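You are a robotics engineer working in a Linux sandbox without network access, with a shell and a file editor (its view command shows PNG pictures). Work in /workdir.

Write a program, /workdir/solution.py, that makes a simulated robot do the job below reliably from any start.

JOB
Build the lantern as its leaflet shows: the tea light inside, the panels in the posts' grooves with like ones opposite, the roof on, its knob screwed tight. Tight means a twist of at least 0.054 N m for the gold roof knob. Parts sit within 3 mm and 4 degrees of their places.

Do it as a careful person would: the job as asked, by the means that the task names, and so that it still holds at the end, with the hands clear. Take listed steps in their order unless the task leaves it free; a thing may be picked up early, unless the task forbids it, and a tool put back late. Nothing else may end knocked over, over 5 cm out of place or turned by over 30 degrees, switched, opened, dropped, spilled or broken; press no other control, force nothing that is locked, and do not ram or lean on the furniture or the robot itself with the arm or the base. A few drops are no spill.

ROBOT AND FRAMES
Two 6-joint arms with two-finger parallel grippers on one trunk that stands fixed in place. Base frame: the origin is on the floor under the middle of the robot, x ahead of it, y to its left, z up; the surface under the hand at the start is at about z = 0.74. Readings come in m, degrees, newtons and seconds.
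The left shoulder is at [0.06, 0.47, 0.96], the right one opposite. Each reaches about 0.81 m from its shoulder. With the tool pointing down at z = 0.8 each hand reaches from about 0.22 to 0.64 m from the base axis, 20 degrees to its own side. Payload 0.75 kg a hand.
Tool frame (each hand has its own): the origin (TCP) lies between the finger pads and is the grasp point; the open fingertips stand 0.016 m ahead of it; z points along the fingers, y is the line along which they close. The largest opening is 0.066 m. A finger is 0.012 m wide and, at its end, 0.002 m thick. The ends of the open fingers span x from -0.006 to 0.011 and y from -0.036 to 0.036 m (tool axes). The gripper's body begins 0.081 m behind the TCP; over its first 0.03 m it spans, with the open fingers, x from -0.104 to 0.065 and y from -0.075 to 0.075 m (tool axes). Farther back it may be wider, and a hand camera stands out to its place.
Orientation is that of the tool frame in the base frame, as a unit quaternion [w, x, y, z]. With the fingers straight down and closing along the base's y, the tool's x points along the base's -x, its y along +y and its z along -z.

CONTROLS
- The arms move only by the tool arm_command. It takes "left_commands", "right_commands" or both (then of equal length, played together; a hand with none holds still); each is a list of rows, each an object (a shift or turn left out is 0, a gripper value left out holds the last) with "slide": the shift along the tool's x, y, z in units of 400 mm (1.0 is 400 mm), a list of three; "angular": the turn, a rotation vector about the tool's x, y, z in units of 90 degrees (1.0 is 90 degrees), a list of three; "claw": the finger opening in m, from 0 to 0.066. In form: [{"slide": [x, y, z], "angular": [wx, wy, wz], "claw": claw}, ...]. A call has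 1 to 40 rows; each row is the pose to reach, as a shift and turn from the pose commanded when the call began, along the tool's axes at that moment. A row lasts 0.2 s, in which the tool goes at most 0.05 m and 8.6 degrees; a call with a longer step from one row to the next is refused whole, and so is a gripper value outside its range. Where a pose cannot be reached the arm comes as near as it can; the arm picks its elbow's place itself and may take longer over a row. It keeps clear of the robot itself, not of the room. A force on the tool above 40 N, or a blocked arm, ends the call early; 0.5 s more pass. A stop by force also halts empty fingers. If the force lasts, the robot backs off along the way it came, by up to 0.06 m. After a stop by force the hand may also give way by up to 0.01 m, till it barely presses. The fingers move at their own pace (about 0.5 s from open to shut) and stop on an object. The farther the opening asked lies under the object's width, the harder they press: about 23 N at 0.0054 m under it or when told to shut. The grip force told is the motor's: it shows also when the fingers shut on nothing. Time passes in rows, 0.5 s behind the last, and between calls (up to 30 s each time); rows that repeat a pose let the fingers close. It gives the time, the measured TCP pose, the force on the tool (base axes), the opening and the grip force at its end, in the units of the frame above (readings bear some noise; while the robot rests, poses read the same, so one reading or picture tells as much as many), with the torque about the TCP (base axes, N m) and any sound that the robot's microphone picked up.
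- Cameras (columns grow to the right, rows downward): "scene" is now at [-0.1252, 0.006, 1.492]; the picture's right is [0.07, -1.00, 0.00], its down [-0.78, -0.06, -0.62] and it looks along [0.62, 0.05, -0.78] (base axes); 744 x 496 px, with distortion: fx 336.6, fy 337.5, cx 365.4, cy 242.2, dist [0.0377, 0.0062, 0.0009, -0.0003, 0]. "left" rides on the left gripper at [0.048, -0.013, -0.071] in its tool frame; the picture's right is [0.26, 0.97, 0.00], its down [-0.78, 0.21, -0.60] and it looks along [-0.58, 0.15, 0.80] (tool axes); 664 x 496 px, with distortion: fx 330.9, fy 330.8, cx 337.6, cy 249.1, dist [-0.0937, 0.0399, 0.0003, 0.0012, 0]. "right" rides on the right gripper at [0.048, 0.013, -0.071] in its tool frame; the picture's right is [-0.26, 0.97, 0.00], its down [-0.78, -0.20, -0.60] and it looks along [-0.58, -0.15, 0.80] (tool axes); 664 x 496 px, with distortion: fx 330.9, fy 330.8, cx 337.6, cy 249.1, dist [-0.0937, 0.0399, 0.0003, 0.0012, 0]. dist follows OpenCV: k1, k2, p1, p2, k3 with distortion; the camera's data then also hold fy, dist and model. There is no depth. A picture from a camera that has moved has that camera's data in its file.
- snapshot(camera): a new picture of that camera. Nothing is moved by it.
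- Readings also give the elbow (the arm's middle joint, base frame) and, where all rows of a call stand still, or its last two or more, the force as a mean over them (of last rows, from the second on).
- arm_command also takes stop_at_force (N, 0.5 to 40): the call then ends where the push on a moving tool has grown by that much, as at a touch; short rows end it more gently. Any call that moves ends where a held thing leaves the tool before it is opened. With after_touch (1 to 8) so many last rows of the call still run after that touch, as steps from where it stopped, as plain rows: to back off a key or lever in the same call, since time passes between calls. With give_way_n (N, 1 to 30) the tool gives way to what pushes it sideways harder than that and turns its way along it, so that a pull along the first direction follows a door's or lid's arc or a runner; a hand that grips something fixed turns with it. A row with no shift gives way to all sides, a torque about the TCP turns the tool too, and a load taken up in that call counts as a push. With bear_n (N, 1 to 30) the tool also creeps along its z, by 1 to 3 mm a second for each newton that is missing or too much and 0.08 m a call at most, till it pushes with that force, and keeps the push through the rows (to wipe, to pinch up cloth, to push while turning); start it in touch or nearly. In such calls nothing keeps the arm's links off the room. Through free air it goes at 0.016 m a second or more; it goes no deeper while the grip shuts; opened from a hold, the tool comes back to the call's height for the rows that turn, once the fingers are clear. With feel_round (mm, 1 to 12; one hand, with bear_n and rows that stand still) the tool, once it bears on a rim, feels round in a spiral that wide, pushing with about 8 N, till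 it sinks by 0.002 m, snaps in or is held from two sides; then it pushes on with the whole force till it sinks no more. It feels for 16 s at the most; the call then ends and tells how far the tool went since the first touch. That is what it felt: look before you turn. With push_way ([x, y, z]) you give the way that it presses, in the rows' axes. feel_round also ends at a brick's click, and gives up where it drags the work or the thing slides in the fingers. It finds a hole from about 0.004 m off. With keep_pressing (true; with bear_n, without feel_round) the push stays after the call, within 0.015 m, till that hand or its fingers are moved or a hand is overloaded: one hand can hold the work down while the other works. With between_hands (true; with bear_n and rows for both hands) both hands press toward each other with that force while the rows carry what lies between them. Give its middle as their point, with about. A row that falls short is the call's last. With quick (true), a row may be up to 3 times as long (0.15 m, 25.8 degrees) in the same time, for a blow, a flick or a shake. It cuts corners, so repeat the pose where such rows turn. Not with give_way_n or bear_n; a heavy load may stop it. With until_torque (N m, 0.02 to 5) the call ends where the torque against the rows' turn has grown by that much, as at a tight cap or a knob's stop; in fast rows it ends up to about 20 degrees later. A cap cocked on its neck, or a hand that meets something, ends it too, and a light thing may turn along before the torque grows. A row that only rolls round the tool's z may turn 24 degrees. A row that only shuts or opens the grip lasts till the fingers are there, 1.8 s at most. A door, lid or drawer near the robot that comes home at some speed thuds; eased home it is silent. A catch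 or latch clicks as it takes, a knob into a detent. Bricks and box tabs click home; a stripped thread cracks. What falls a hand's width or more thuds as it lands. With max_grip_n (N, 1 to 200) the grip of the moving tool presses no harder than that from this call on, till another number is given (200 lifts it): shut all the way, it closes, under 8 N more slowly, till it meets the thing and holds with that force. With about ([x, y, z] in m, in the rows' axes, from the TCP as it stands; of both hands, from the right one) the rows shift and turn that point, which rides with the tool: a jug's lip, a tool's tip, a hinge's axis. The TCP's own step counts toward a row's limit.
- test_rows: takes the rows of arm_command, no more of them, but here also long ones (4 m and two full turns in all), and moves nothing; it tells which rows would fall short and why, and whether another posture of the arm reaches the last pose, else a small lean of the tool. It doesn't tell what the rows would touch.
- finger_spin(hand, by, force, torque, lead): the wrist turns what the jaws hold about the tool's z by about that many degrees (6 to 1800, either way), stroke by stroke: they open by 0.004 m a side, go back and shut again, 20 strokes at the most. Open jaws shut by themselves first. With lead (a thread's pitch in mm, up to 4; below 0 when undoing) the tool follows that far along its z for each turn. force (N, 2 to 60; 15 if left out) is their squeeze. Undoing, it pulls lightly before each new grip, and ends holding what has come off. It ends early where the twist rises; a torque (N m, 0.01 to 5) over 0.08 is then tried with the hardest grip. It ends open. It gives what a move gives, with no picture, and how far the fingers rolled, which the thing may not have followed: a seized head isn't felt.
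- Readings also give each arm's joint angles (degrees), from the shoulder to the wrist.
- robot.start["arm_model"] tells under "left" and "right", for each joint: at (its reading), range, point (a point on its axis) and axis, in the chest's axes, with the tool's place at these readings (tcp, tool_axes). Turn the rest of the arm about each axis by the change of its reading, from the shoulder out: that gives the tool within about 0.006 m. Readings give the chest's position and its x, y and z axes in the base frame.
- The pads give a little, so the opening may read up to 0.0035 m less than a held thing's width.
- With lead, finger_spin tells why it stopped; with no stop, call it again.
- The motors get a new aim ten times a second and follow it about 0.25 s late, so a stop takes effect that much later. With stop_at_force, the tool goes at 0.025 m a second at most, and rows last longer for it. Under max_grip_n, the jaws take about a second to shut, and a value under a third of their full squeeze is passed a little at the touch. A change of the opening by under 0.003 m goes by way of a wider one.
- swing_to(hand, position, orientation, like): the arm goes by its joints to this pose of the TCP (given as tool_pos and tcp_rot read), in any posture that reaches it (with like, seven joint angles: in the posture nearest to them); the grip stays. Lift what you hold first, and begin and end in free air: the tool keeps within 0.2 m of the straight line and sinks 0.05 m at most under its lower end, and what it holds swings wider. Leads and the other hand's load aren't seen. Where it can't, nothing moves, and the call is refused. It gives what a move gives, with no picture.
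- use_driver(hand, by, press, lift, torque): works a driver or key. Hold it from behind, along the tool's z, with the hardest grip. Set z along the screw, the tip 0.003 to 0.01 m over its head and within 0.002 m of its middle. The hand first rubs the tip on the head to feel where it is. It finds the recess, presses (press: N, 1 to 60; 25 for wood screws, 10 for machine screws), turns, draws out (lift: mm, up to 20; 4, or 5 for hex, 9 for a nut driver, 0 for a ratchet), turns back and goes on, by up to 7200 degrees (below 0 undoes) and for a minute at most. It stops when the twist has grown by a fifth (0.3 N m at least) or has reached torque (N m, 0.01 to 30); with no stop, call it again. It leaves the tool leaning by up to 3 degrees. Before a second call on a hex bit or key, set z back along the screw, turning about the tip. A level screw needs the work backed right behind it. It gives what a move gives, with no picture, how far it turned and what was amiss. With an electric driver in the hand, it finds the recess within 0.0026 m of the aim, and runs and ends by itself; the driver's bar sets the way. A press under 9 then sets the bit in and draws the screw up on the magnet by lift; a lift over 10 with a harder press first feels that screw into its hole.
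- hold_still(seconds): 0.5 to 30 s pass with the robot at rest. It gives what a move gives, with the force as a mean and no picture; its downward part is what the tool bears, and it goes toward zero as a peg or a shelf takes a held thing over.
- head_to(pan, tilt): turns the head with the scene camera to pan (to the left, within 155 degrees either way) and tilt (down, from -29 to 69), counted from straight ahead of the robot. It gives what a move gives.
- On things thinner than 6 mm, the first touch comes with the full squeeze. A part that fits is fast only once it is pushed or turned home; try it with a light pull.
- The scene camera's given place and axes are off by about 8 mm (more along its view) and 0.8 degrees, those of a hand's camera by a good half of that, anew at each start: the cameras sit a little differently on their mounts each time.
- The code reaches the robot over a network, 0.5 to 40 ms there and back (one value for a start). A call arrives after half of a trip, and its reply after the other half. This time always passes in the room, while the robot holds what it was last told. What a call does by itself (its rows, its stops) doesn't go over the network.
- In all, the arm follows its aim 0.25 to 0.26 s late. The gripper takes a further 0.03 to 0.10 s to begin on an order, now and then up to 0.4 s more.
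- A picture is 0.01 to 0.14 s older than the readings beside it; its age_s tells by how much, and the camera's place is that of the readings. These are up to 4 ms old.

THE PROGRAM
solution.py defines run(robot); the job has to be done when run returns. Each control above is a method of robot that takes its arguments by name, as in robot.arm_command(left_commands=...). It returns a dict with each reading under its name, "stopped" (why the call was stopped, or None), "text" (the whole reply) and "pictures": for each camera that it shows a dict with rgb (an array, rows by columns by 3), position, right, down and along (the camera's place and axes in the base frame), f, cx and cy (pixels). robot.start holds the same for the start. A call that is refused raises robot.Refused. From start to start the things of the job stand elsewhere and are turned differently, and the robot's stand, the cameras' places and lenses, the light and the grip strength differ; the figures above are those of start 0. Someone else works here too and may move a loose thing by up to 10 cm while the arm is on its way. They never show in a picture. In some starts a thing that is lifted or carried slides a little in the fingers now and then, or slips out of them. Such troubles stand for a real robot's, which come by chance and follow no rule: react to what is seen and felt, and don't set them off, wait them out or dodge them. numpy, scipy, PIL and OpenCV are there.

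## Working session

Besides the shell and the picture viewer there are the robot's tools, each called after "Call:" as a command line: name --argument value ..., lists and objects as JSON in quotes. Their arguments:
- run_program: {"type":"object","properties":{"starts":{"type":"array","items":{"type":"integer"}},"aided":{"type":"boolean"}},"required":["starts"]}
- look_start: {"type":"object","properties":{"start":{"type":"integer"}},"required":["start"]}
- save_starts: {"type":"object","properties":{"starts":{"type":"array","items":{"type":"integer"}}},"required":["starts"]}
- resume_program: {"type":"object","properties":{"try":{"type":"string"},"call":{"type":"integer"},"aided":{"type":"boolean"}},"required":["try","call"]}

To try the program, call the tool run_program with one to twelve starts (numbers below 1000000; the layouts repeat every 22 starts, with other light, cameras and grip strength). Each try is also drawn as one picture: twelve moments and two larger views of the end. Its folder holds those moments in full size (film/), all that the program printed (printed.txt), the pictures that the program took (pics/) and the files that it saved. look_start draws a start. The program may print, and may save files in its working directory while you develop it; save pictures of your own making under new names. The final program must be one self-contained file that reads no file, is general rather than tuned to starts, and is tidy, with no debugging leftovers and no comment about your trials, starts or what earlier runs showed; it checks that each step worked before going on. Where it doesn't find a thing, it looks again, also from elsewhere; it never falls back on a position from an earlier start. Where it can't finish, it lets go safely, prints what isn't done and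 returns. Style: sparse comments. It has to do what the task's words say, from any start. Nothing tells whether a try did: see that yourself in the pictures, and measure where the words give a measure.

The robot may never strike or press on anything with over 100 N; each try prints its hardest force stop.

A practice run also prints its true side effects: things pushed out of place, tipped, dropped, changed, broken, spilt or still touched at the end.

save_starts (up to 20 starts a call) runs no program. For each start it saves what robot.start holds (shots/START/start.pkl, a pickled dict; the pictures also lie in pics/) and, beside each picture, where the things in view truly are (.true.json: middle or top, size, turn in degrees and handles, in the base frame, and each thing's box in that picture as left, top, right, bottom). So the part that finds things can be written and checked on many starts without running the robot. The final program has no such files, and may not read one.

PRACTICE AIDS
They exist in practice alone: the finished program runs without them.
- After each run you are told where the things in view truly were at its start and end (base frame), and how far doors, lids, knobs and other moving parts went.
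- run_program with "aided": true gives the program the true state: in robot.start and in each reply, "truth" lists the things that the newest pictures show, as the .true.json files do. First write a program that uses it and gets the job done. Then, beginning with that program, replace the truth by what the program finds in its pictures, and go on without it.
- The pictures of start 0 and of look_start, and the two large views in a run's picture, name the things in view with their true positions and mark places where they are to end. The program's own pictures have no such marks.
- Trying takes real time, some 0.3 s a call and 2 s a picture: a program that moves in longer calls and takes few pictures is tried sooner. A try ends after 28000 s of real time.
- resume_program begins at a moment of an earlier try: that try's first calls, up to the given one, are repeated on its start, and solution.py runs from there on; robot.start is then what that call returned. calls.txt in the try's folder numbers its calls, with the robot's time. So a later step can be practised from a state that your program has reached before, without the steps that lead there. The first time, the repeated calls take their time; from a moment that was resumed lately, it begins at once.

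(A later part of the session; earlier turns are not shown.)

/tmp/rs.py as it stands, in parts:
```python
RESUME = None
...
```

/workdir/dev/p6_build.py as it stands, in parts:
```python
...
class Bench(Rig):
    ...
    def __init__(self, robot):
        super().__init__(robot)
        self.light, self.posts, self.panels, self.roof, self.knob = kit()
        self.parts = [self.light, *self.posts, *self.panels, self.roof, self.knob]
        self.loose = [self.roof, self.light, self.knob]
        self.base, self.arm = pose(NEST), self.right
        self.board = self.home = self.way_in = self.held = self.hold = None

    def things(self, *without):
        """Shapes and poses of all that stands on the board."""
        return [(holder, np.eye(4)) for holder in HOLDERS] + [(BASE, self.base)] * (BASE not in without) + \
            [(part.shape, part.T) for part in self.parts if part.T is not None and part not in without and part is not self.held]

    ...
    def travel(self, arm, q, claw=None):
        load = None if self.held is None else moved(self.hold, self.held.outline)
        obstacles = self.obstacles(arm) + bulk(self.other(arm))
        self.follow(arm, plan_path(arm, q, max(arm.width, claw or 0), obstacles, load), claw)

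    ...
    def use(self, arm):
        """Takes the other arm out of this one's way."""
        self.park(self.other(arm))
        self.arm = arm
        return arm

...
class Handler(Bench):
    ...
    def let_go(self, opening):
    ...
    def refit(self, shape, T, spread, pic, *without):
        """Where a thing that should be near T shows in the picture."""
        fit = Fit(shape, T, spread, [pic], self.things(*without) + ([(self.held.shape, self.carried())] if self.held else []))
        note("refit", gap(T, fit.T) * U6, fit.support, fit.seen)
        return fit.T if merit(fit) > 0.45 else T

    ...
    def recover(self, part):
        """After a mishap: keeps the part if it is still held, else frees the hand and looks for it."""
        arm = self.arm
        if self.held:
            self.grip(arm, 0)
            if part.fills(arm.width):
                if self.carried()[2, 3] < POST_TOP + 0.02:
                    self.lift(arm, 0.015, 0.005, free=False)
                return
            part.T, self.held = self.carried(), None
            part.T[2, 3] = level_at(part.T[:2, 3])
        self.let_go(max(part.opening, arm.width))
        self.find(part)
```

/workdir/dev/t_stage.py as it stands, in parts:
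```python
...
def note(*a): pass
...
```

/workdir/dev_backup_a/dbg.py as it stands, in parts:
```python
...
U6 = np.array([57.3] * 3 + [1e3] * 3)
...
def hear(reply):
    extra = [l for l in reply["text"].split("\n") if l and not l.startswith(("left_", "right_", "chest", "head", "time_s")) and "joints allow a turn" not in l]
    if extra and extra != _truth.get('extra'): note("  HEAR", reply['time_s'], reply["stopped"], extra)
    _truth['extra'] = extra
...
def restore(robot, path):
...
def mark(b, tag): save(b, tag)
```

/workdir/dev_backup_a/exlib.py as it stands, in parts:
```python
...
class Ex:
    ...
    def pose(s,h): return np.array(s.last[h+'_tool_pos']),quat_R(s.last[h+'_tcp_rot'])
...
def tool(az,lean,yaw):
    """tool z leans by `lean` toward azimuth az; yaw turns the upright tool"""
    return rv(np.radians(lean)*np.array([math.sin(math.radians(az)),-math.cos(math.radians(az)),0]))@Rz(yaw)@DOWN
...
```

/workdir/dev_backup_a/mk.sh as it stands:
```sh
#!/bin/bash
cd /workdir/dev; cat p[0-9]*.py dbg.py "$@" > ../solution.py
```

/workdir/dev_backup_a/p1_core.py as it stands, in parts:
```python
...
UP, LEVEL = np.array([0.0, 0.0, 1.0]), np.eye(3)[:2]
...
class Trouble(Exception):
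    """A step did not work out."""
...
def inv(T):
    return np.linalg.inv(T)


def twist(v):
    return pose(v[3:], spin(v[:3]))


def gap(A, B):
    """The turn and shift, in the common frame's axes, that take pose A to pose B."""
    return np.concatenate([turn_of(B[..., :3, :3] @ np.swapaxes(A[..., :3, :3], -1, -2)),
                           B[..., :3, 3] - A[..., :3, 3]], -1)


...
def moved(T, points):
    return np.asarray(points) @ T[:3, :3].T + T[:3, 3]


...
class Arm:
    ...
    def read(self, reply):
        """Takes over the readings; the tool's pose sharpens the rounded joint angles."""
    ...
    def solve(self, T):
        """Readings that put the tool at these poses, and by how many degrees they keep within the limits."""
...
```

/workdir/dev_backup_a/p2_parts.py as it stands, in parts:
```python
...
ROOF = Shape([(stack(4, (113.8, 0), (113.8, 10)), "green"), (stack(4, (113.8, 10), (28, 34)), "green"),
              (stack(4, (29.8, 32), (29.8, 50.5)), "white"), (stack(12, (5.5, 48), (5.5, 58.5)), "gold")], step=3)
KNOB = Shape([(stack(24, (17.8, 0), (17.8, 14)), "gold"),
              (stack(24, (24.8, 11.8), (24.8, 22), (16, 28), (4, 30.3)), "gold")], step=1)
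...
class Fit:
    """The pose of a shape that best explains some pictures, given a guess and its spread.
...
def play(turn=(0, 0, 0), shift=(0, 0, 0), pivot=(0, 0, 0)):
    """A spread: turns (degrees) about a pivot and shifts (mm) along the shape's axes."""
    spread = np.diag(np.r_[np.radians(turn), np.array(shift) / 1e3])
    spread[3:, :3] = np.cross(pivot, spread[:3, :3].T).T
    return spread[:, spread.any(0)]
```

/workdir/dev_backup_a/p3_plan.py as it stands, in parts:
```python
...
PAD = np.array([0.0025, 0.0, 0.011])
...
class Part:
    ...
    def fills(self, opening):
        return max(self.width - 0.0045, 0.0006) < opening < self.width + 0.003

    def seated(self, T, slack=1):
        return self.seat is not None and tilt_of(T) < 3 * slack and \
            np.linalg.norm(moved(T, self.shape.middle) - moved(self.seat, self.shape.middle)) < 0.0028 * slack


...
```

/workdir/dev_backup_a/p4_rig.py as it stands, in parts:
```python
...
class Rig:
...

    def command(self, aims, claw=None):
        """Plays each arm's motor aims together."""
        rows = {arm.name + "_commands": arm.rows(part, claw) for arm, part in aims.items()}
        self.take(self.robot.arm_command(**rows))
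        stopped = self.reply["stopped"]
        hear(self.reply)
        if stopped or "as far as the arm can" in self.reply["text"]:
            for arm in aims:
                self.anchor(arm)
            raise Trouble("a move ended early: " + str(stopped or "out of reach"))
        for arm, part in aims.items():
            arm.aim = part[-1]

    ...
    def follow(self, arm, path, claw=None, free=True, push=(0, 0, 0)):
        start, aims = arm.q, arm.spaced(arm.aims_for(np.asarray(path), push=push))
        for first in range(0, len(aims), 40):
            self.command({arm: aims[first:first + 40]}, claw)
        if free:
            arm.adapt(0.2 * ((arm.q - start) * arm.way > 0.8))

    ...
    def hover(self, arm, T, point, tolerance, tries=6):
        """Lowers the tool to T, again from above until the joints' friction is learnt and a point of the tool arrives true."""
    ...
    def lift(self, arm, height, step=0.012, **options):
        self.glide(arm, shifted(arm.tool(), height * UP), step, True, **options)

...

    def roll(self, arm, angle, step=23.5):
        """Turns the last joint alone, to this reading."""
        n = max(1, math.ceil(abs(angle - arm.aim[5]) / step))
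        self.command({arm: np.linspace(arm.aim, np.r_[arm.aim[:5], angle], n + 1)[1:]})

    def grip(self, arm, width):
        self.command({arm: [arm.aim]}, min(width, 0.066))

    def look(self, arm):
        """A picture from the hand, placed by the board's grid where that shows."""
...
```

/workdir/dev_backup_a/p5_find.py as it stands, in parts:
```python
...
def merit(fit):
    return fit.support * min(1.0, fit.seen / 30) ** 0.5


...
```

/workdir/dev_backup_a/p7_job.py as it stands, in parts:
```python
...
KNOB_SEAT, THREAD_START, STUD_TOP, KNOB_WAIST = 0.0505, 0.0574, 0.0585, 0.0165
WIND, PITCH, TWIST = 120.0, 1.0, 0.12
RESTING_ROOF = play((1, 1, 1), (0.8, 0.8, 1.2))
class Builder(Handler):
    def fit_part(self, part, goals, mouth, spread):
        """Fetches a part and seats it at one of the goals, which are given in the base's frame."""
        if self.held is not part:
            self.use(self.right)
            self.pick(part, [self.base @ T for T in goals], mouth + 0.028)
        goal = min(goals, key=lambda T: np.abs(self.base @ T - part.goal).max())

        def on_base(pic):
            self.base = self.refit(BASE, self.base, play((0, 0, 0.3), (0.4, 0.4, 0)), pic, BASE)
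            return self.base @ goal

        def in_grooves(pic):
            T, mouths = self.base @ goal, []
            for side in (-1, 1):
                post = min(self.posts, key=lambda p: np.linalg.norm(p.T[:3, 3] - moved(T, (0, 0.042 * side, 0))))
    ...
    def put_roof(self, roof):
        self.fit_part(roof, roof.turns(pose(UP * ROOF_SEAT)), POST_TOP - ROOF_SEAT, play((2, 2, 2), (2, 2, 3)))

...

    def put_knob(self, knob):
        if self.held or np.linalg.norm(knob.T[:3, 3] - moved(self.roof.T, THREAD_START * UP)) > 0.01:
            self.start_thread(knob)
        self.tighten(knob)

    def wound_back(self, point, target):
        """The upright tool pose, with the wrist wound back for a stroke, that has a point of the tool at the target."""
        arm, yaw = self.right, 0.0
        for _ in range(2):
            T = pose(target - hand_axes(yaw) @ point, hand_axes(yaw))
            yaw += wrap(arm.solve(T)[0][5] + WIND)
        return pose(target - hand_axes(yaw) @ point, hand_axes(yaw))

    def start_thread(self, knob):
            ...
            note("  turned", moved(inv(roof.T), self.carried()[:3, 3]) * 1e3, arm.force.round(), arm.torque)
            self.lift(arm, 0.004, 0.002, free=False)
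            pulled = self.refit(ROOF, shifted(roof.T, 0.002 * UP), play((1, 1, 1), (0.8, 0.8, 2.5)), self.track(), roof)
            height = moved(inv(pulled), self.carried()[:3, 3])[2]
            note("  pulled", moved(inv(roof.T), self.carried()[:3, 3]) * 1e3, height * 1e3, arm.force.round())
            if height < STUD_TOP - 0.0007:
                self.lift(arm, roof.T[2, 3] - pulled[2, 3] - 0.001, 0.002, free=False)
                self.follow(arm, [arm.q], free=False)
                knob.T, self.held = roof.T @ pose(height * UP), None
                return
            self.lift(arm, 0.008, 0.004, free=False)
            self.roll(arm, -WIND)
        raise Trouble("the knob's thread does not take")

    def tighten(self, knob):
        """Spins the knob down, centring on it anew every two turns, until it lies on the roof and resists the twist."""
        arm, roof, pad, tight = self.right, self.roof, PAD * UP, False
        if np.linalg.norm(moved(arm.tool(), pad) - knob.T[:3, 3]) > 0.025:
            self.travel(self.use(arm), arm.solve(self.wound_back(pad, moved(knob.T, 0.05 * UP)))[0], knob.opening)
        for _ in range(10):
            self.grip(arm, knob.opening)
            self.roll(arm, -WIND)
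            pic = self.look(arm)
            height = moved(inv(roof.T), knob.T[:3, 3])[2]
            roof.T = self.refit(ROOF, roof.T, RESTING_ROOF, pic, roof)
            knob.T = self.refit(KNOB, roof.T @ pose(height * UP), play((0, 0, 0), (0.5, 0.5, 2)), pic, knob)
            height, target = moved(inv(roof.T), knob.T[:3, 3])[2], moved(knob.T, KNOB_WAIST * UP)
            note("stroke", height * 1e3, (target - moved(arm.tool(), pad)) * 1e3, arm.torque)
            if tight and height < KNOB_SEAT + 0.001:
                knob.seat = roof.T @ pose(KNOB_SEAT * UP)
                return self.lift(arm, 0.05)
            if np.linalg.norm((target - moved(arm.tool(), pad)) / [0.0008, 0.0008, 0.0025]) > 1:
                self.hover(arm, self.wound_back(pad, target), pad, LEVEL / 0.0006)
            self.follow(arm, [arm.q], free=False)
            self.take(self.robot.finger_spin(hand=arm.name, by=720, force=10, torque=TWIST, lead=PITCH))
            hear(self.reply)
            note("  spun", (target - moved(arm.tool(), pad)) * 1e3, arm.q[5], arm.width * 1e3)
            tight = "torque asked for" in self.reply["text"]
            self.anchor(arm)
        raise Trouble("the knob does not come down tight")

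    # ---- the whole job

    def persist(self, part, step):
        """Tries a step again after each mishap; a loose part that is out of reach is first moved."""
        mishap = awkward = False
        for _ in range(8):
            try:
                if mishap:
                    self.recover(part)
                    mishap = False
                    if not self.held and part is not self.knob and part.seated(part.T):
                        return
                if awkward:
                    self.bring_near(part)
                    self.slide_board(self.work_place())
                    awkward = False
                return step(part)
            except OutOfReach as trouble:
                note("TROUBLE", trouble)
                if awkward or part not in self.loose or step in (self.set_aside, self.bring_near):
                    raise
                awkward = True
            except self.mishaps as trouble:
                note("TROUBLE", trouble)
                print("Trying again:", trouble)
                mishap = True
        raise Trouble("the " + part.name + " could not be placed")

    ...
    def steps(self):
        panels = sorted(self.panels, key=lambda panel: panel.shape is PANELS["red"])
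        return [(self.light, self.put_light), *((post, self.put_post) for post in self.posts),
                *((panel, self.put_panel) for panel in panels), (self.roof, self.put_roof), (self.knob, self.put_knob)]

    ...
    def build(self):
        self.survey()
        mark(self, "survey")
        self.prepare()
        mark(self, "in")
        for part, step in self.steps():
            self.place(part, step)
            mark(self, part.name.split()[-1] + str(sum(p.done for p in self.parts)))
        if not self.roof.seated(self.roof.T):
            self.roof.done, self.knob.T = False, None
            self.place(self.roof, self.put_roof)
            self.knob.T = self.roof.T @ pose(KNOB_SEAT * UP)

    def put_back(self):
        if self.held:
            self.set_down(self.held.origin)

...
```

```bash
cd /workdir/dev; grep -n "pic\|HEAR\|stroke" ../runs/037_start54/out.txt | sed -n '/HEAR 751/,/HEAR 878/p' | cut -c1-150; ls ../runs/037_start54/film; grep -n "finger_spin" ../runs/037_start54/calls.txt | head; grep -h "stroke \|spun\|rolled" ../runs/037_start4[678]/out.txt ../runs/037_start56/out.txt ../runs/037_start28/out.txt | cut -c1-170
```

```text
584:  HEAR 751.8 None ['fingers rolled: 720.0', 'strokes: 5']
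587:  pic 88
591:stroke 52.182 [ 0.56 -0.06  0.63] [-0.03  0.03 -0.01]
592:  HEAR 822.1 None ['fingers rolled: 608.0', 'strokes: 9']
595:  pic 89
599:stroke 50.67 [ 2.14 -1.37  4.05] [ 0.02  0.1  -0.01]
601:  HEAR 853.5 the grip shut on nothing ['fingers rolled: 219.0', 'strokes: 2', 'stopped: the grip shut on nothing']
604:  pic 90
608:stroke 50.67 [-0.79  2.18  1.6 ] [ 0.01  0.06 -0.01]
612:  HEAR 868.5 the jaws are shut, and hold nothing ['fingers rolled: 0.0', 'strokes: 0', 'stopped: the jaws are shut, and hold nothing']
615:  pic 91
619:stroke 50.67 [-0.9   2.22 -1.27] [ 0.07 -0.04  0.  ]
621:  HEAR 878.1 the jaws are shut, and hold nothing ['fingers rolled: 0.0', 'strokes: 0', 'stopped: the jaws are shut, and hold nothing']
00_0s.png
01_73s.png
02_127s.png
03_207s.png
04_308s.png
05_429s.png
06_752s.png
07_993s.png
08_1142s.png
09_1283s.png
10_1421s.png
11_1495s.png
420:420 664.3 s finger_spin
430:430 751.8 s finger_spin
436:436 822.1 s finger_spin
444:444 853.5 s finger_spin
456:456 868.5 s finger_spin
464:464 878.1 s finger_spin
470:470 885.6 s finger_spin
482:482 898.8 s finger_spin
490:490 908.1 s finger_spin
500:500 919.4 s finger_spin
stroke 55.981 [ 0.01 -0.31  3.98] [ 0.09 -0.09 -0.03]
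  HEAR 601.9 None ['fingers rolled: 720.0', 'strokes: 5']
  spun [-0.12  1.    6.44] 63.38 65.3
stroke 53.968 [-0.78  1.56  4.36] [ 0.02 -0.07 -0.01]
  HEAR 680.2 None ['fingers rolled: 570.0', 'strokes: 6']
  spun [-0.83 -1.29  0.28] 147.512 66.0
stroke 52.296 [ 0.53 -2.16 -1.93] [ 0.06 -0.13  0.  ]
  HEAR 764.7 the twist at the wrist rose to the torque asked for ['fingers rolled: 653.0', 'strokes: 6', 'stopped: the twist at the wrist rose to the torque asked for']
  spun [ 0.28 -3.83  3.24] 27.549 65.4
stroke 50.538 [ 0.4  -4.02  0.93] [-0.08  0.15 -0.04]
stroke 56.047 [-0.65 -0.01  0.34] [-0.05  0.12  0.  ]
  HEAR 591.9 None ['fingers rolled: 691.0', 'strokes: 9']
  spun [-2.56 -0.61  0.35] 147.111 37.8
stroke 54.086 [-1.6   0.32 -1.98] [ 0.01 -0.01  0.03]
  HEAR 667.6 None ['fingers rolled: 631.0', 'strokes: 9']
  spun [-0.77 -0.29  1.12] 160.402 38.1
stroke 52.211 [-0.68  0.06 -0.61] [ 0.02  0.03 -0.02]
  HEAR 736.5 None ['fingers rolled: 605.0', 'strokes: 9']
  spun [-3.15 -1.07 -0.98] 146.988 38.2
stroke 50.794 [-3.75 -0.6  -2.94] [-0.07  0.05  0.04]
  HEAR 760.5 the twist at the wrist rose to the torque asked for ['fingers rolled: 30.0', 'strokes: 2', 'stopped: the twist at the wrist rose to the torque asked for']
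  spun [-0.85  0.16 -0.05] -115.202 37.9
stroke 50.54 [-0.81 -0.02 -0.13] [-0.04  0.06 -0.02]
stroke 55.996 [-1.19  0.61  2.52] [ 0.   -0.04  0.03]
  HEAR 602.1 None ['fingers rolled: 720.0', 'strokes: 5']
  spun [-1.57  1.66  5.5 ] 59.276 66.0
stroke 54.079 [-1.88  2.13  3.36] [ 0.03 -0.03  0.03]
  HEAR 679.1 None ['fingers rolled: 720.0', 'strokes: 5']
  spun [-1.4   2.11  3.38] 63.197 66.1
stroke 51.888 [-1.66  3.59  0.99] [-0.07  0.14  0.03]
  HEAR 754.6 the twist at the wrist rose to the torque asked for ['fingers rolled: 497.0', 'strokes: 6', 'stopped: the twist at the wrist rose to the torque asked for']
  spun [-1.37  0.3   3.77] 66.415 57.8
stroke 50.509 [-1.69  0.15  2.03] [-0.08  0.1   0.  ]
stroke 55.939 [-0.66  0.29  3.1 ] [ 0.    0.02 -0.02]
  HEAR 586.0 None ['fingers rolled: 720.0', 'strokes: 7']
  spun [ 2.14 -0.93 -2.27] 125.74 38.0
stroke 54.274 [ 1.65 -0.82 -4.21] [ 0.02  0.13 -0.05]
  HEAR 658.8 None ['fingers rolled: 630.0', 'strokes: 6']
  spun [ 0.76 -1.92  1.14] 153.148 58.1
stroke 52.428 [ 0.1  -1.43 -0.49] [-0.12  0.08  0.06]
  HEAR 721.7 the twist at the wrist rose to the torque asked for ['fingers rolled: 594.0', 'strokes: 5', 'stopped: the twist at the wrist rose to the torque asked for']
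  spun [ 2.87 -1.78  2.11] 118.593 66.0
stroke 50.876 [ 1.83 -1.58  0.38] [-0.01  0.06  0.02]
stroke 55.945 [-1.19 -0.14  1.39] [-0.07  0.06 -0.01]
  HEAR 575.1 None ['fingers rolled: 630.0', 'strokes: 6']
  spun [-0.18 -1.47 -1.8 ] 148.42 57.9
stroke 54.387 [-0.64 -1.82 -3.98] [ 0.08 -0.15  0.  ]
  HEAR 666.2 None ['fingers rolled: 631.0', 'strokes: 5']
  spun [-3.36  5.75 14.34] 175.347 66.0
stroke 52.406 [-2.82  5.21 12.39] [-0.05 -0.08  0.01]
  HEAR 754.7 None ['fingers rolled: 720.0', 'strokes: 5']
  spun [ 2.35  0.06 -1.03] 67.841 65.9
stroke 50.808 [ 2.32  0.59 -2.43] [ 0.02  0.02 -0.01]
  HEAR 776.6 the twist at the wrist rose to the torque asked for ['fingers rolled: 32.0', 'strokes: 2', 'stopped: the twist at the wrist rose to the torque asked for']
  spun [ 1.8  -1.69  0.85] -88.614 37.9
stroke 50.602 [ 1.86 -1.81  0.2 ] [ 0.09 -0.06 -0.03]
```

```bash
cd /workdir/dev; python3 ld.py 037_start54 2 0.8 88 89 90 91; grep -A3 "HEAR 853.5" ../runs/037_start54/out.txt | tail -2 | cut -c1-600
```

```text
look right miss [ 0.05 -0.08 -0.66 -0.78 -0.59  0.32]
  pic 90
```

View /tmp/m.png

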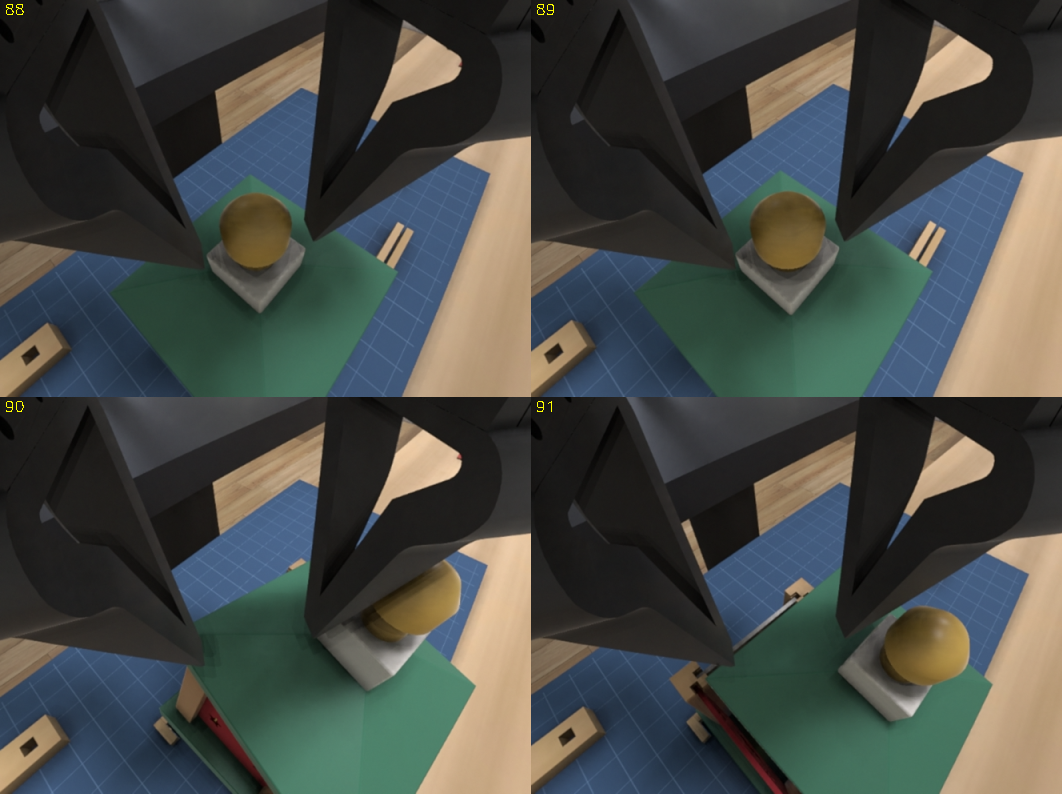

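```bash
cd /workdir/dev; cat e11.py e12.py e13.py | cut -c1-260; grep -l "until_torque" *.py old_p6.txt; ls ../runs | head -80 | tr '\n' ' '; ls ../runs/037_start47 | grep -v "^pic[0-9]"
```

```text
def run(robot):
    if RESUME: b = restore(robot, '/workdir/runs/%s/state_%s.pkl' % RESUME)
    else: b = Builder(Counted(robot)); _B.append(b)
    names = ['survey', 'in', 'light', 'post0', 'post1', 'post2', 'post3', 'panel0', 'panel1', 'panel2', 'panel3', 'roof', 'knob', 'back']
    for k, name in list(enumerate(names))[names.index(RESUME[1]) + 1 if RESUME else 0:]:
        try:
            if name == 'survey': b.survey()
            elif name == 'in': b.prepare()
            elif name == 'back': b.move_back()
            else: b.place(*b.steps()[k - 2])
        except Exception:
            import traceback; note(traceback.format_exc()); save(b, 'crash'); raise
        save(b, name)
        if name == STOP: return


def run(robot):
    b = Builder(Counted(robot)); arm = b.right
    def log(tag, ref): note(tag, 'q-ref', arm.q - ref, 'mm', gap(arm.tool(ref), arm.tool())[3:] * 1e3, 't', b.reply['time_s'])
    def swing(q):
        T = arm.chain(q)[2]; x, y, z, w = Rotation.from_matrix(T[:3, :3]).as_quat().tolist()
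        b.take(robot.swing_to(hand=arm.name, position=T[:3, 3].tolist(), orientation=[w, x, y, z], like=np.insert(q, 2, 0).tolist()))
    def cycle(tag, A, ref):
        for s in (1, -1):
            b.command({arm: np.linspace(A, A + 3 * s, 4)[1:]}); b.command({arm: np.linspace(A + 3 * s, A, 4)[1:]}); got.append(arm.q)
        note(tag, 'centre - ref', (got[-1] + got[-2]) / 2 - ref, 'half band', (got[-2] - got[-1]) / 2)
    got = []
    T = pose((0.45, -0.25, 0.98), hand_axes(0)); q = arm.solve(T)[0]
    b.follow(arm, between(arm, arm.q, q)); log('arrive', q); A = q - arm.sag(q); note('sag', arm.sag(q), 'band', arm.band(q))
    b.command({arm: [A]}); cycle('before', A, q)
    swing(A); log('swing to aim', q); note(b.reply['text']); arm.aim = A
    b.command({arm: [A]}); log('zero row', q); cycle('after swing A', A, q)
    swing(q); log('swing to q', q); arm.aim = q
    b.command({arm: [q]}); log('zero row', q); cycle('after swing q', q, q)
    b.command({arm: [A]}); cycle('back', A, q)
    b.take(robot.finger_spin(hand='right', by=360, lead=1.0, force=10)); log('spin', q); note(b.reply['text'])
    arm.aim = A + np.r_[0, 0, 0, 0, 0, arm.q[5] - q[5]]; A = arm.aim; q = q + np.r_[0, 0, 0, 0, 0, arm.q[5] - q[5]]
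    cycle('after spin', A, q)
    b.take(robot.arm_command(right_commands=[{"slide": [0, 0, 0.01 * k]} for k in range(1, 6)], stop_at_force=0.5)); log('stop', q); note(b.reply['text'])
    arm.aim = A = arm.q.copy(); q0 = arm.q.copy(); cycle('after stop (centre-sag-q)', A, q0 + arm.sag(q0))


def run(robot):
    b = restore(robot, '/workdir/runs/%s/state_%s.pkl' % RESUME); a = b.right
    a.read(robot.start); note('lag', a.aim - a.q + a.sag(a.q))
    for T in (pose((0.082, 0, 0.215), hand_axes(90, 20)), pose((0.0, 0, 0.215), hand_axes(90, 10)), pose((0.082, 0.04, 0.10), hand_axes(0, 10))):
        b.travel(a, a.solve(shifted(T, 0.016 * UP))[0], 0.002); note('q0', a.q)
        for step in (0.004, 0.002):
            def aims(zs):
                q = a.solve(raised(T, zs))[0]; way = np.sign(q[-1] - q[0])
                return (q - a.sag(q) + way * (a.band(q) + a.trim[way.astype(int), range(6)]))
            for end in (0, 0, 0, 0, -0.002, -0.002, -0.004, -0.004):
                b.command({a: aims(np.linspace(0, 0.014, 4))})
                b.command({a: aims(np.arange(0.012, end - step / 2 - 1e-6, -step).clip(end))})
                note(step, end, gap(shifted(T, end * UP), a.tool()) * U6, a.force)
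        a.way = np.zeros(6); a.aim = a.aim
003_start10 004_start0 005_start19 006_start1 006_start3 007_start19 008_start19 009_start19 010_start19 011_start19 012_start19 013_start0 014_start0 015_start0 016_start10 016_start21 017_start0 018_start0 019_start0 020_start0 021_start0 022_start0 023_start0 024_start0 025_start0 026_start0 027_start0 028_start0 029_start0 030_start0 030_start10 030_start14 030_start19 030_start2 030_start4 031_start0 032_start1 032_start15 032_start16 032_start18 032_start21 032_start3 032_start5 032_start6 033_start25 033_start28 033_start29 033_start30 033_start31 033_start33 033_start34 033_start35 033_start39 033_start42 037_start28 037_start46 037_start47 037_start48 037_start54 037_start56 calls.txt
film
film.png
out.txt
pics
printed.txt
solution.py
state_back.pkl
state_in.pkl
state_knob11.pkl
state_light1.pkl
state_panel6.pkl
state_panel7.pkl
state_panel8.pkl
state_panel9.pkl
state_post2.pkl
state_post3.pkl
state_post4.pkl
state_post5.pkl
state_roof10.pkl
state_survey.pkl
```

```bash
cd /workdir/runs; grep -l "until_torque" */solution.py | tr '\n' ' '; for r in 022 023 024 025 026 027 028 029; do echo == $r; grep -h "HEAR\|stroke\|spun\|TROUBLE" ${r}_start0/out.txt 2>/dev/null | cut -c1-190 | head -14; done; grep -n -B3 -A12 "until_torque" 025_start0/solution.py | head -80
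```

```text
== 022
== 023
== 024
== 025
== 026
== 027
== 028
== 029
```

```bash
cd /workdir/runs; for r in 021 022 023 024 025 026 027 028 029 031; do echo == $r $(grep -c finger_spin ${r}_start0/solution.py) $(grep -c finger_spin ${r}_start0/calls.txt) $(wc -l < ${r}_start0/printed.txt); done; grep -h "finger_spin" 02*/solution.py 03[01]*/solution.py | sort | uniq -c; ls 029_start0 | head -30; tail -30 028_start0/printed.txt | cut -c1-200
```

```text
== 021 0 0 26
== 022 0 0 0
== 023 0 0 0
== 024 0 0 14
== 025 0 0 22
== 026 0 0 0
== 027 0 0 0
== 028 0 0 21
== 029 0 0 0
== 031 1 1 0
      1     b.take(robot.finger_spin(hand='right', by=360, lead=1.0, force=10)); log('spin', q); note(b.reply['text'])
      6     r = b.robot.finger_spin(hand="right", by=180, torque=0.08, lead=1.0); b.take(r); note(r["text"]); note("X spin", knob_truth(b))
calls.txt
film
film.png
out.txt
pic001.pkl
pic002.pkl
pic003.pkl
pic004.pkl
pic005.pkl
pic006.pkl
pic007.pkl
pic008.pkl
pic009.pkl
pic010.pkl
pic011.pkl
pic012.pkl
pic013.pkl
pic014.pkl
pic015.pkl
pic016.pkl
pic017.pkl
pic018.pkl
pic019.pkl
pic020.pkl
pic021.pkl
pic022.pkl
pic023.pkl
pic024.pkl
pic025.pkl
pic026.pkl
Traceback (most recent call last):
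  File "solution.py", line 1503, in run
    try: step()
         ~~~~^^
  File "solution.py", line 1500, in <lambda>
    + [('panel%d' % k, lambda k=k: b.put_panel(sorted(b.panels, key=lambda p: p.shape is PANELS['red'])[k])) for k in range(4)] + [('roof', b.put_roof), ('back', b.move_back)]
                                   ~~~~~~~~~~~^^^^^^^^^^^^^^^^^^^^^^^^^^^^^^^^^^^^^^^^^^^^^^^^^^^^^^^^^^^^^
  File "solution.py", line 1423, in put_panel
    self.fit_part(panel, [T for goal in self.vacant(goals) for T in panel.turns(goal)], POST_TOP - PANEL_SEAT,
    ~~~~~~~~~~~~~^^^^^^^^^^^^^^^^^^^^^^^^^^^^^^^^^^^^^^^^^^^^^^^^^^^^^^^^^^^^^^^^^^^^^^^^^^^^^^^^^^^^^^^^^^^^^
  File "solution.py", line 1408, in fit_part
    T = self.insert(arm, self.base @ goal, mouth, in_grooves if flat else on_base, tolerance)
  File "solution.py", line 1350, in insert
    raise Trouble("the " + self.held.name + " does not go in")
<run_path>.Trouble: the panel does not go in
```

```bash
cd /workdir/runs; grep -l "X spin" */solution.py | tr '\n' ' '; f=$(grep -l "X spin" */solution.py | tail -1); grep -n -B32 -A8 "X spin" $f | cut -c1-220; d=$(dirname $f); for d in $(grep -l "X spin" */solution.py | xargs -n1 dirname); do grep -h "^X\|stroke\|rolled\|stopped" $d/out.txt | cut -c1-200 | head -24; done
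```

```text
030_start0/solution.py 030_start10/solution.py 030_start14/solution.py 030_start19/solution.py 030_start2/solution.py 030_start4/solution.py 1777-    note('=== state', tag, 'call', b.robot.n, 't', b.reply['time_s'])
1778-def restore(robot, path):
1779-    class U(pickle.Unpickler):
1780-        def persistent_load(s, i): return shapes()[i]
1781-    flat, arms, parts, n, tr, _ = U(open(path, 'rb')).load()
1782-    b = Builder.__new__(Builder); vars(b).update(flat); b.robot = Counted(robot, n); b.reply = robot.start; b.pictures = []
1783-    b.left, b.right = b.arms = [Arm.__new__(Arm) for _ in arms]
1784-    for a, v in zip(b.arms, arms): a.push = np.zeros(3); vars(a).update(v); a.cal = np.r_[a.cal, np.zeros(len(CAL_SPREAD) - len(a.cal))]
1785-    b.light, b.posts, b.panels, b.roof, b.knob = kit(); b.parts = [b.light, *b.posts, *b.panels, b.roof, b.knob]
1786-    for p, v in zip(b.parts, parts): vars(p).update({k: x for k, x in v.items() if k not in ('grips',)})
1787-    b.loose = [b.roof, b.light, b.knob]
1788-    b.held = None if b.held is None else b.parts[b.held]; b.arm = b.right
1789-    _truth.update(tr); _B.append(b); return b
1790-RESUME = None
1791-STOP = ''
1792-
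1793-
1794-def knob_truth(b):
1795-    r = b.robot.snapshot(camera="right")
1796-    return [(t['name'].split()[-1], t['centre'], t['yaw'], t['tilt']) for t in r.get('truth') or [] if 'roof' in t['name']]
1797-
1798-def experiment(b):
1799-    arm = b.right
1800-    note("X start", knob_truth(b))
1801-    for k in range(3):
1802-        b.roll(arm, arm.aim[5] + 20); note("X free", arm.torque, arm.aim[5] - arm.q[5])
1803-    for force in (3, 5, 8, 12, 200):
1804-        b.grip(arm, 0.04); b.roll(arm, -WIND); b.grip(arm, 0, force)
1805-        for k in range(3):
1806-            b.roll(arm, arm.aim[5] + 20); note("X", force, b.reply["right_grip_force"], arm.torque, arm.aim[5] - arm.q[5], arm.force.round())
1807-        b.grip(arm, 0.04); note("X after", force, knob_truth(b))
1808-    b.roll(arm, -WIND)
1809:    r = b.robot.finger_spin(hand="right", by=180, torque=0.08, lead=1.0); b.take(r); note(r["text"]); note("X spin", knob_truth(b))
1810-    b.anchor(arm)
1811-    b.let_go(0.045)
1812-
1813-
1814-def run(robot):
1815-    if RESUME: b = restore(robot, '/workdir/runs/%s/state_%s.pkl' % RESUME)
1816-    else: b = Builder(Counted(robot)); _B.append(b)
1817-    names = ['survey', 'in', 'light', 'post0', 'post1', 'post2', 'post3', 'panel0', 'panel1', 'panel2', 'panel3', 'roof', 'knob', 'back']
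stroke 55.853 [-0.08  0.77  0.93] [ 0.08 -0.1  -0.01]
stroke 55.002 [ 1.2  -0.38  3.05] [0.04 0.01 0.01]
stroke 54.183 [-1.95 -1.62 -1.23] [ 0.06  0.   -0.03]
stroke 53.319 [2.72 0.02 5.46] [-0.06  0.07  0.  ]
stroke 52.43 [-1.56 -1.82 -1.97] [-0.03  0.01 -0.01]
stroke 51.61 [-1.02 -3.1  -0.76] [-0.07  0.01  0.01]
stroke 50.797 [-3.61 -1.96  0.28] [-0.03  0.1   0.02]
stroke 50.873 [-0.18 -3.12  0.1 ] [-0.05  0.07 -0.03]
  HEAR 722.6 stopped in row 12 (right hand): the held thing left the tool; the commanded pose is now the measured one ['stopped in row 12 (right hand): the held thing left the tool; the commanded pose
TROUBLE a move ended early: stopped in row 12 (right hand): the held thing left the tool; the commanded pose is now the measured one
stroke 55.661 [-0.06 -1.5   6.3 ] [-0.06  0.17 -0.02]
stroke 54.922 [-1.19 -1.36  0.92] [ 0.07  0.06 -0.03]
stroke 53.962 [-1.   -2.71  0.17] [ 0.04 -0.15  0.03]
stroke 53.19 [ 1.66 -1.18  3.83] [-0.11  0.15  0.02]
stroke 52.026 [ 1.01 -1.07  4.35] [-0.07 -0.02  0.04]
stroke 51.245 [-1.09 -2.45 -0.06] [0.01 0.   0.04]
stroke 50.558 [-0.47 -1.67  2.92] [0.01 0.05 0.02]
stroke 50.587 [-1.38 -1.71  2.19] [-0.03  0.08  0.  ]
X start [('roof', [0.513, -0.249, 0.893], 179.0, 0), ('knob', [0.513, -0.249, 0.93], -157.0, 0)]
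X free [-0.03  0.11  0.04] 0.503
X free [ 0.   -0.01  0.01] 0.489
X free [ 0.08 -0.08  0.03] 0.47
X 3 3.8 [-0.11  0.15  0.05] 0.756 [0. 1. 2.]
X 3 4.0 [0.04 0.07 0.  ] 0.649 [-2. -1.  1.]
X 3 4.2 [ 0.09 -0.06  0.03] 0.683 [-4. -2. -0.]
X after 3 [('roof', [0.513, -0.249, 0.893], 180.0, 0), ('knob', [0.513, -0.249, 0.93], -157.0, 0)]
X 5 4.3 [ 0.04 -0.21  0.05] 0.805 [-7. -3.  0.]
X 5 5.8 [0.04 0.06 0.03] 0.814 [-1. -1.  0.]
X 5 4.2 [0.04 0.05 0.05] 0.569 [ 0. -1.  2.]
X after 5 [('roof', [0.513, -0.249, 0.893], -180.0, 0), ('knob', [0.513, -0.249, 0.93], -156.0, 0)]
X 8 6.7 [ 0.05 -0.21  0.1 ] 1.117 [-6. -3.  1.]
X 8 6.7 [0.   0.04 0.04] 0.856 [-2. -1. -1.]
X 8 5.4 [ 0.05 -0.06  0.07] 0.676 [-4. -4.  0.]
X after 8 [('roof', [0.513, -0.249, 0.892], -180.0, 0), ('knob', [0.513, -0.249, 0.93], -156.0, 0)]
stroke 55.869 [-0.12 -0.32  7.32] [-0.09  0.11  0.02]
stroke 55.112 [ 1.07 -0.82  3.95] [-0.06  0.09  0.01]
stroke 54.232 [ 1.57 -1.86  4.32] [-0.12  0.08  0.01]
stroke 53.419 [-0.31 -1.76 -1.32] [-0.03  0.13  0.04]
stroke 52.497 [-0.92 -0.25  0.79] [-0.02 -0.06  0.  ]
stroke 51.628 [ 1.28 -0.87  2.46] [ 0.02 -0.07 -0.03]
stroke 50.84 [ 1.92 -1.45  3.1 ] [-0.06  0.16 -0.03]
stroke 50.799 [ 1.56 -1.45  5.17] [ 0.04 -0.05 -0.03]
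  HEAR 806.5 stopped in row 12 (right hand): the held thing left the tool; the commanded pose is now the measured one ['stopped in row 12 (right hand): the held thing left the tool; the commanded pose
TROUBLE a move ended early: stopped in row 12 (right hand): the held thing left the tool; the commanded pose is now the measured one
stroke 55.99 [-0.27  0.26  5.4 ] [-0.03  0.    0.03]
stroke 54.996 [-2.59 -2.67 -0.48] [-0.02 -0.04  0.  ]
stroke 54.223 [-0.15 -0.95 -1.15] [-0.08  0.05  0.01]
stroke 53.259 [-0.81 -1.97  0.1 ] [-0.01  0.07 -0.02]
stroke 52.394 [-1.74 -1.2   0.14] [-0.04  0.05  0.02]
stroke 51.545 [ 0.89 -1.16  2.41] [ 0.01 -0.03  0.01]
stroke 50.72 [-1.15 -1.35 -0.86] [-0.08  0.09  0.01]
stroke 50.761 [-0.91 -1.5  -0.18] [-0.07  0.08  0.  ]
stroke 50.804 [-1.13 -0.62 -0.47] [-0.01  0.01  0.  ]
X start [('roof', [0.429, -0.252, 0.893], 88.0, 0), ('knob', [0.429, -0.252, 0.93], 46.0, 0)]
X free [-0.09  0.    0.04] 0.802
X free [ 0.01 -0.05  0.05] 0.225
X free [ 0.    0.09 -0.04] 0.281
X 3 2.4 [ 0.02 -0.12  0.04] 0.418 [-4. -2. -1.]
X 3 2.7 [ 0.01 -0.1   0.05] 0.269 [-2. -2.  0.]
X 3 3.5 [-0.04 -0.03  0.05] 1.092 [-2. -2. -0.]
X after 3 [('roof', [0.429, -0.252, 0.893], 88.0, 0), ('knob', [0.429, -0.252, 0.93], 47.0, 0)]
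X 5 5.6 [-0.12  0.14  0.09] 0.578 [2. 1. 3.]
X 5 5.8 [0.   0.01 0.09] 0.394 [-2. -1.  1.]
X 5 5.8 [0.08 0.   0.04] 0.809 [0. 0. 1.]
X after 5 [('roof', [0.429, -0.252, 0.893], 88.0, 0), ('knob', [0.429, -0.252, 0.93], 47.0, 0)]
X 8 6.6 [ 0.06 -0.01  0.02] 0.602 [-1. -1.  0.]
X 8 6.5 [-0.06  0.01  0.09] 0.99 [2. 0. 2.]
X 8 6.9 [-0.08  0.06  0.08] 0.952 [-0.  0.  1.]
stroke 55.938 [-0.02 -0.51  4.97] [-0.16  0.2   0.  ]
stroke 55.079 [-2.14 -2.57 -0.47] [-0.05  0.03 -0.02]
stroke 54.198 [-2.03 -1.4  -0.97] [0.   0.07 0.01]
stroke 53.289 [-2.72 -1.16 -0.99] [-0.12  0.17  0.03]
stroke 52.376 [ 0.92 -1.47  0.81] [-0.01  0.05 -0.03]
stroke 51.533 [-1.17 -1.7  -0.82] [-0.06  0.16 -0.04]
stroke 50.833 [-1.66 -2.8  -0.07] [ 0.03 -0.07 -0.05]
stroke 50.818 [ 2.01 -1.46  3.95] [ 0.04 -0.02  0.  ]
stroke 50.829 [ 1.41 -1.51  3.26] [-0.06  0.14  0.02]
X start [('roof', [0.436, -0.246, 0.893], 179.0, 0), ('knob', [0.436, -0.246, 0.93], 109.0, 0)]
X free [-0.03 -0.09  0.05] 0.706
X free [ 0.01 -0.08  0.03] 0.511
X free [ 0.05 -0.09  0.04] 0.386
X 3 2.7 [ 0.08 -0.2   0.07] 0.593 [-5. -3.  0.]
X 3 3.1 [ 0.02 -0.09  0.04] 0.784 [-3. -3.  0.]
X 3 2.7 [0.03 0.01 0.03] 0.606 [-4. -3. -1.]
X after 3 [('roof', [0.436, -0.246, 0.893], 178.0, 0), ('knob', [0.436, -0.246, 0.93], 109.0, 0)]
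X 5 4.8 [-0.04  0.17  0.08] 0.219 [ 2. -0.  3.]
X 5 5.6 [-0.09  0.09  0.09] 0.971 [-1.  1.  1.]
X 5 5.3 [ 0.05 -0.01  0.08] 0.404 [-0. -0.  1.]
X after 5 [('roof', [0.436, -0.246, 0.893], 179.0, 0), ('knob', [0.436, -0.246, 0.93], 109.0, 0)]
X 8 8.5 [ 0.01 -0.06  0.1 ] 1.239 [-0. -0.  1.]
X 8 8.4 [-0.03 -0.05  0.09] 1.123 [1. 0. 1.]
X 8 9.1 [ 0.   -0.06  0.09] 1.306 [-3. -0.  0.]
  HEAR 520.1 stopped in row 4 (right hand): the held thing left the tool; the commanded pose is now the measured one ['stopped in row 4 (right hand): the held thing left the tool; the commanded pose i
TROUBLE a move ended early: stopped in row 4 (right hand): the held thing left the tool; the commanded pose is now the measured one
```

```bash
cd /workdir/dev; python3 - <<'E'
s=open('p7_job.py').read()
a=s.index('    def put_knob(self, knob):'); b=s.index('    def wound_back(')
s=s[:a]+s[b:]
a=s.index('    def tighten(self, knob):'); b=s.index('    # ---- the whole job')
s=s[:a]+'''    def tighten(self, roof):
        """Turns the knob down stroke by stroke, centring on it anew each time, until it lies on the roof and resists the twist."""
        arm, knob, pad, tight = self.right, self.knob, PAD * UP, False
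        knob.T = None
        self.put_roof(roof)
        knob.T = roof.T @ pose(self.knob_height * UP)
        if np.linalg.norm(moved(arm.tool(), pad) - knob.T[:3, 3]) > 0.025:
            self.travel(self.use(arm), arm.solve(self.wound_back(pad, moved(knob.T, 0.05 * UP)))[0], knob.opening)
        for _ in range(16):
            self.grip(arm, knob.opening)
            self.roll(arm, -WIND)
            pic = self.look(arm)
            roof.T = self.refit(ROOF, roof.T, RESTING_ROOF, pic, roof)
            fit = Fit(KNOB, roof.T @ pose(self.knob_height * UP), play((0, 0, 0), (0.5, 0.5, 2)), [pic], self.things(knob))
            if merit(fit) < 0.45 or not roof.seated(roof.T, 1 if tight else 1.5):
                raise Trouble("the roof has shifted")
            knob.T, self.knob_height, target = fit.T, moved(inv(roof.T), fit.T[:3, 3])[2], moved(fit.T, KNOB_WAIST * UP)
            note("stroke", self.knob_height * 1e3, (target - moved(arm.tool(), pad)) * 1e3, fit.support, gap(roof.seat, roof.T) * U6)
            if tight and self.knob_height < KNOB_SEAT + 0.0008:
                return self.lift(arm, 0.05)
            if np.linalg.norm((target - moved(arm.tool(), pad)) / [0.0007, 0.0007, 0.0025]) > 1:
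                self.hover(arm, self.wound_back(pad, target), pad, LEVEL / 0.0006)
            self.follow(arm, [arm.q], free=False)
            self.grip(arm, 0)
            if not knob.fills(arm.width):
                raise Trouble("the knob was not gripped")
            tight = self.wring(arm, WIND, 6.1 if self.knob_height < KNOB_SEAT + 0.0013 else 16)
            note("  spun", tight, (target - moved(arm.tool(), pad)) * 1e3, arm.q[5], arm.width * 1e3)
        raise Trouble("the knob does not come down tight")

    def wring(self, arm, angle, step):
        """Rolls the wrist toward this reading and tells whether the twist stopped it."""
        try:
            self.roll(arm, angle, step, until_torque=TWIST)
        except Trouble as trouble:
            if "torque" not in str(trouble):
                raise
            return True
        return False

'''+s[b:]
s=s.replace('''                knob.T, self.held = roof.T @ pose(height * UP), None
''','''                knob.T, self.held, self.knob_height = roof.T @ pose(height * UP), None, height
''')
s=s.replace('''        if self.held is not part:
            self.use(self.right)
''','''        if self.held is not part:
            if part.seated(part.T):
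                return
            self.use(self.right)
''')
s=s.replace('''                    mishap = False
                    if not self.held and part is not self.knob and part.seated(part.T):
                        return
''','''                    mishap = False
''')
s=s.replace("(self.roof, self.put_roof), (self.knob, self.put_knob)]","(self.roof, self.put_roof)]")
a=s.index('        if not self.roof.seated(self.roof.T):'); b=s.index('    def put_back(')
s=s[:a]+'''        self.screw_on()

    def screw_on(self):
        self.persist(self.knob, self.start_thread)
        self.roof.done = False
        self.persist(self.roof, self.tighten)
        self.roof.done = self.knob.done = True
        mark(self, "knob11")

'''+s[b:]
s=s.replace('WIND, PITCH, TWIST = 120.0, 1.0, 0.12','WIND, TWIST = 120.0, 0.1')
open('p7_job.py','w').write(s)
s=open('p4_rig.py').read()
s=s.replace('def command(self, aims, claw=None):','def command(self, aims, claw=None, **options):').replace('self.robot.arm_command(**rows)','self.robot.arm_command(**rows, **options)')
s=s.replace('def roll(self, arm, angle, step=23.5):','def roll(self, arm, angle, step=23.5, **options):').replace('''np.r_[arm.aim[:5], angle], n + 1)[1:]})''','''np.r_[arm.aim[:5], angle], n + 1)[1:]}, **options)''')
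s=s.replace('''        hear(self.reply)
''','''        hear(self.reply)
        if options: note("  wrung", self.right.torque, self.right.q[5], self.right.force.round(), self.reply["right_grip_force"])
''')
open('p4_rig.py','w').write(s)
s=open('p6_build.py').read()
s=s.replace('self.way_in = self.held = self.hold = None','self.way_in = self.held = self.hold = self.knob_height = None')
s=s.replace('''        self.let_go(max(part.opening, arm.width))
''','''        self.let_go(max(part.opening, arm.width) if arm.width > 0.0006 else 0)
''')
open('p6_build.py','w').write(s)
E
cat > e15.py <<'E'

def run(robot):
    b = restore(robot, '/workdir/runs/%s/state_roof10.pkl' % RESUME)
    try: b.screw_on()
    except Exception:
        import traceback; note(traceback.format_exc()); raise
E
cat rs.sh; grep "=== state roof10" ../runs/037_start4[67]/out.txt ../runs/033*/out.txt
echo "RESUME='037_start47'" > /tmp/r.py; ./mk.sh /tmp/r.py e15.py; python3 und.py
```

```text
#!/bin/bash
# rs.sh RUN TAG [STOP] [file]
cd /workdir/dev
if [ -n "$1" ] && [ "$1" != - ]; then echo "RESUME = ('$1', '$2')" > /tmp/rs.py; grep "=== state $2 " ../runs/$1/out.txt; else echo "RESUME = None" > /tmp/rs.py; fi
echo "STOP = '$3'" >> /tmp/rs.py
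./mk.sh /tmp/rs.py ${4:-e11.py}
../runs/037_start46/out.txt:=== state roof10 call 344 t 490.8
../runs/037_start47/out.txt:=== state roof10 call 342 t 492.5
../runs/033_start25/out.txt:=== state roof10 call 427 t 670.3
../runs/033_start29/out.txt:=== state roof10 call 363 t 503.2
../runs/033_start30/out.txt:=== state roof10 call 324 t 463.2
../runs/033_start31/out.txt:=== state roof10 call 322 t 463.0
../runs/033_start33/out.txt:=== state roof10 call 338 t 480.5
../runs/033_start35/out.txt:=== state roof10 call 356 t 502.4
../runs/033_start39/out.txt:=== state roof10 call 328 t 474.4
../runs/033_start42/out.txt:=== state roof10 call 343 t 486.4
unknown attrs set()
```

Call:
resume_program --try "037_start47" --call 342 --aided true

```text
start 47: the program ran to its end; ended at 625 s after 102 calls; force stops 0; side effects: none; picture: runs/038_start47/film.png
truly, at the start (base frame, m): battery tea light middle [0.31, 0.047, 0.771], turned -52.0 degrees; grooved corner post middle [0.36, -0.175, 0.809], turned 0.0 degrees; grooved corner post middle [0.36, -0.225, 0.809], turned 0.0 degrees; grooved corner post middle [0.36, -0.275, 0.809], turned 90.0 degrees; grooved corner post middle [0.36, -0.325, 0.809], turned -90.0 degrees; white snowflake panel middle [0.549, 0.12, 0.8], turned -90.0 degrees; red star panel middle [0.509, -0.3, 0.8], turned -90.0 degrees; white snowflake panel middle [0.549, -0.18, 0.8], turned -90.0 degrees; red star panel middle [0.509, 0.24, 0.8], turned -90.0 degrees; lantern roof middle [0.404, 0.248, 0.781], turned 79.0 degrees; gold roof knob middle [0.614, -0.083, 0.767], turned -60.0 degrees; blue project board middle [0.45, -0.03, 0.754], turned -90.0 degrees; lantern base middle [0.49, -0.03, 0.761], turned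 -90.0 degrees
truly, at the end (base frame, m): battery tea light middle [0.434, -0.243, 0.783], turned 67.0 degrees; grooved corner post middle [0.393, -0.2, 0.813], turned 87.0 degrees; grooved corner post middle [0.392, -0.344, 0.768], turned -178.0 degrees; grooved corner post middle [0.477, -0.201, 0.813], turned -1.0 degrees; white snowflake panel middle [0.476, -0.244, 0.818], turned -92.0 degrees; red star panel middle [0.43, -0.285, 0.818], turned 179.0 degrees; white snowflake panel middle [0.392, -0.243, 0.818], turned -91.0 degrees; red star panel middle [0.435, -0.201, 0.818], turned 179.0 degrees; lantern roof middle [0.434, -0.242, 0.893], turned -3.0 degrees; gold roof knob middle [0.434, -0.242, 0.93], turned 46.0 degrees; lantern base middle [0.434, -0.243, 0.761], turned -91.0 degrees; blue project board middle [0.394, -0.242, 0.754], turned -91.0 degrees; red mailer right front ear middle [0.325, 0.545, 0.741], turned to -0.0 degrees (shut 90.0, open 0.0); red mailer front wall middle [0.324, 0.66, 0.741], turned to 0.0 degrees (shut 90.0, open 0.0); red mailer right outer wall middle [0.41, 0.537, 0.741], turned to -0.0 degrees (shut 90.0, open 0.0); red mailer right wall top middle [0.41, 0.504, 0.741], turned to 0.0 degrees (shut 90.0, open 0.0)
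truly, parts that move: red mailer right front ear turns from 90 (shut) to 0 (open) degrees: -0 at the start, -0 to -0 on the way, -0 at the end; red mailer front wall turns from 90 (shut) to 0 (open) degrees: 0 at the start, 0 to 0 on the way, 0 at the end; red mailer right outer wall turns from 90 (shut) to 0 (open) degrees: -0 at the start, -0 to -0 on the way, -0 at the end; red mailer right wall top turns from 90 (shut) to 0 (open) degrees: 0 at the start, 0 to 0 on the way, 0 at the end; red mailer right inner wall turns from 90 (shut) to 0 (open) degrees: 0 at the start, 0 to 0 on the way, 0 at the end; red mailer right back ear turns from 90 (shut) to 0 (open) degrees: 0 at the start, 0 to 0 on the way, 0 at the end
```

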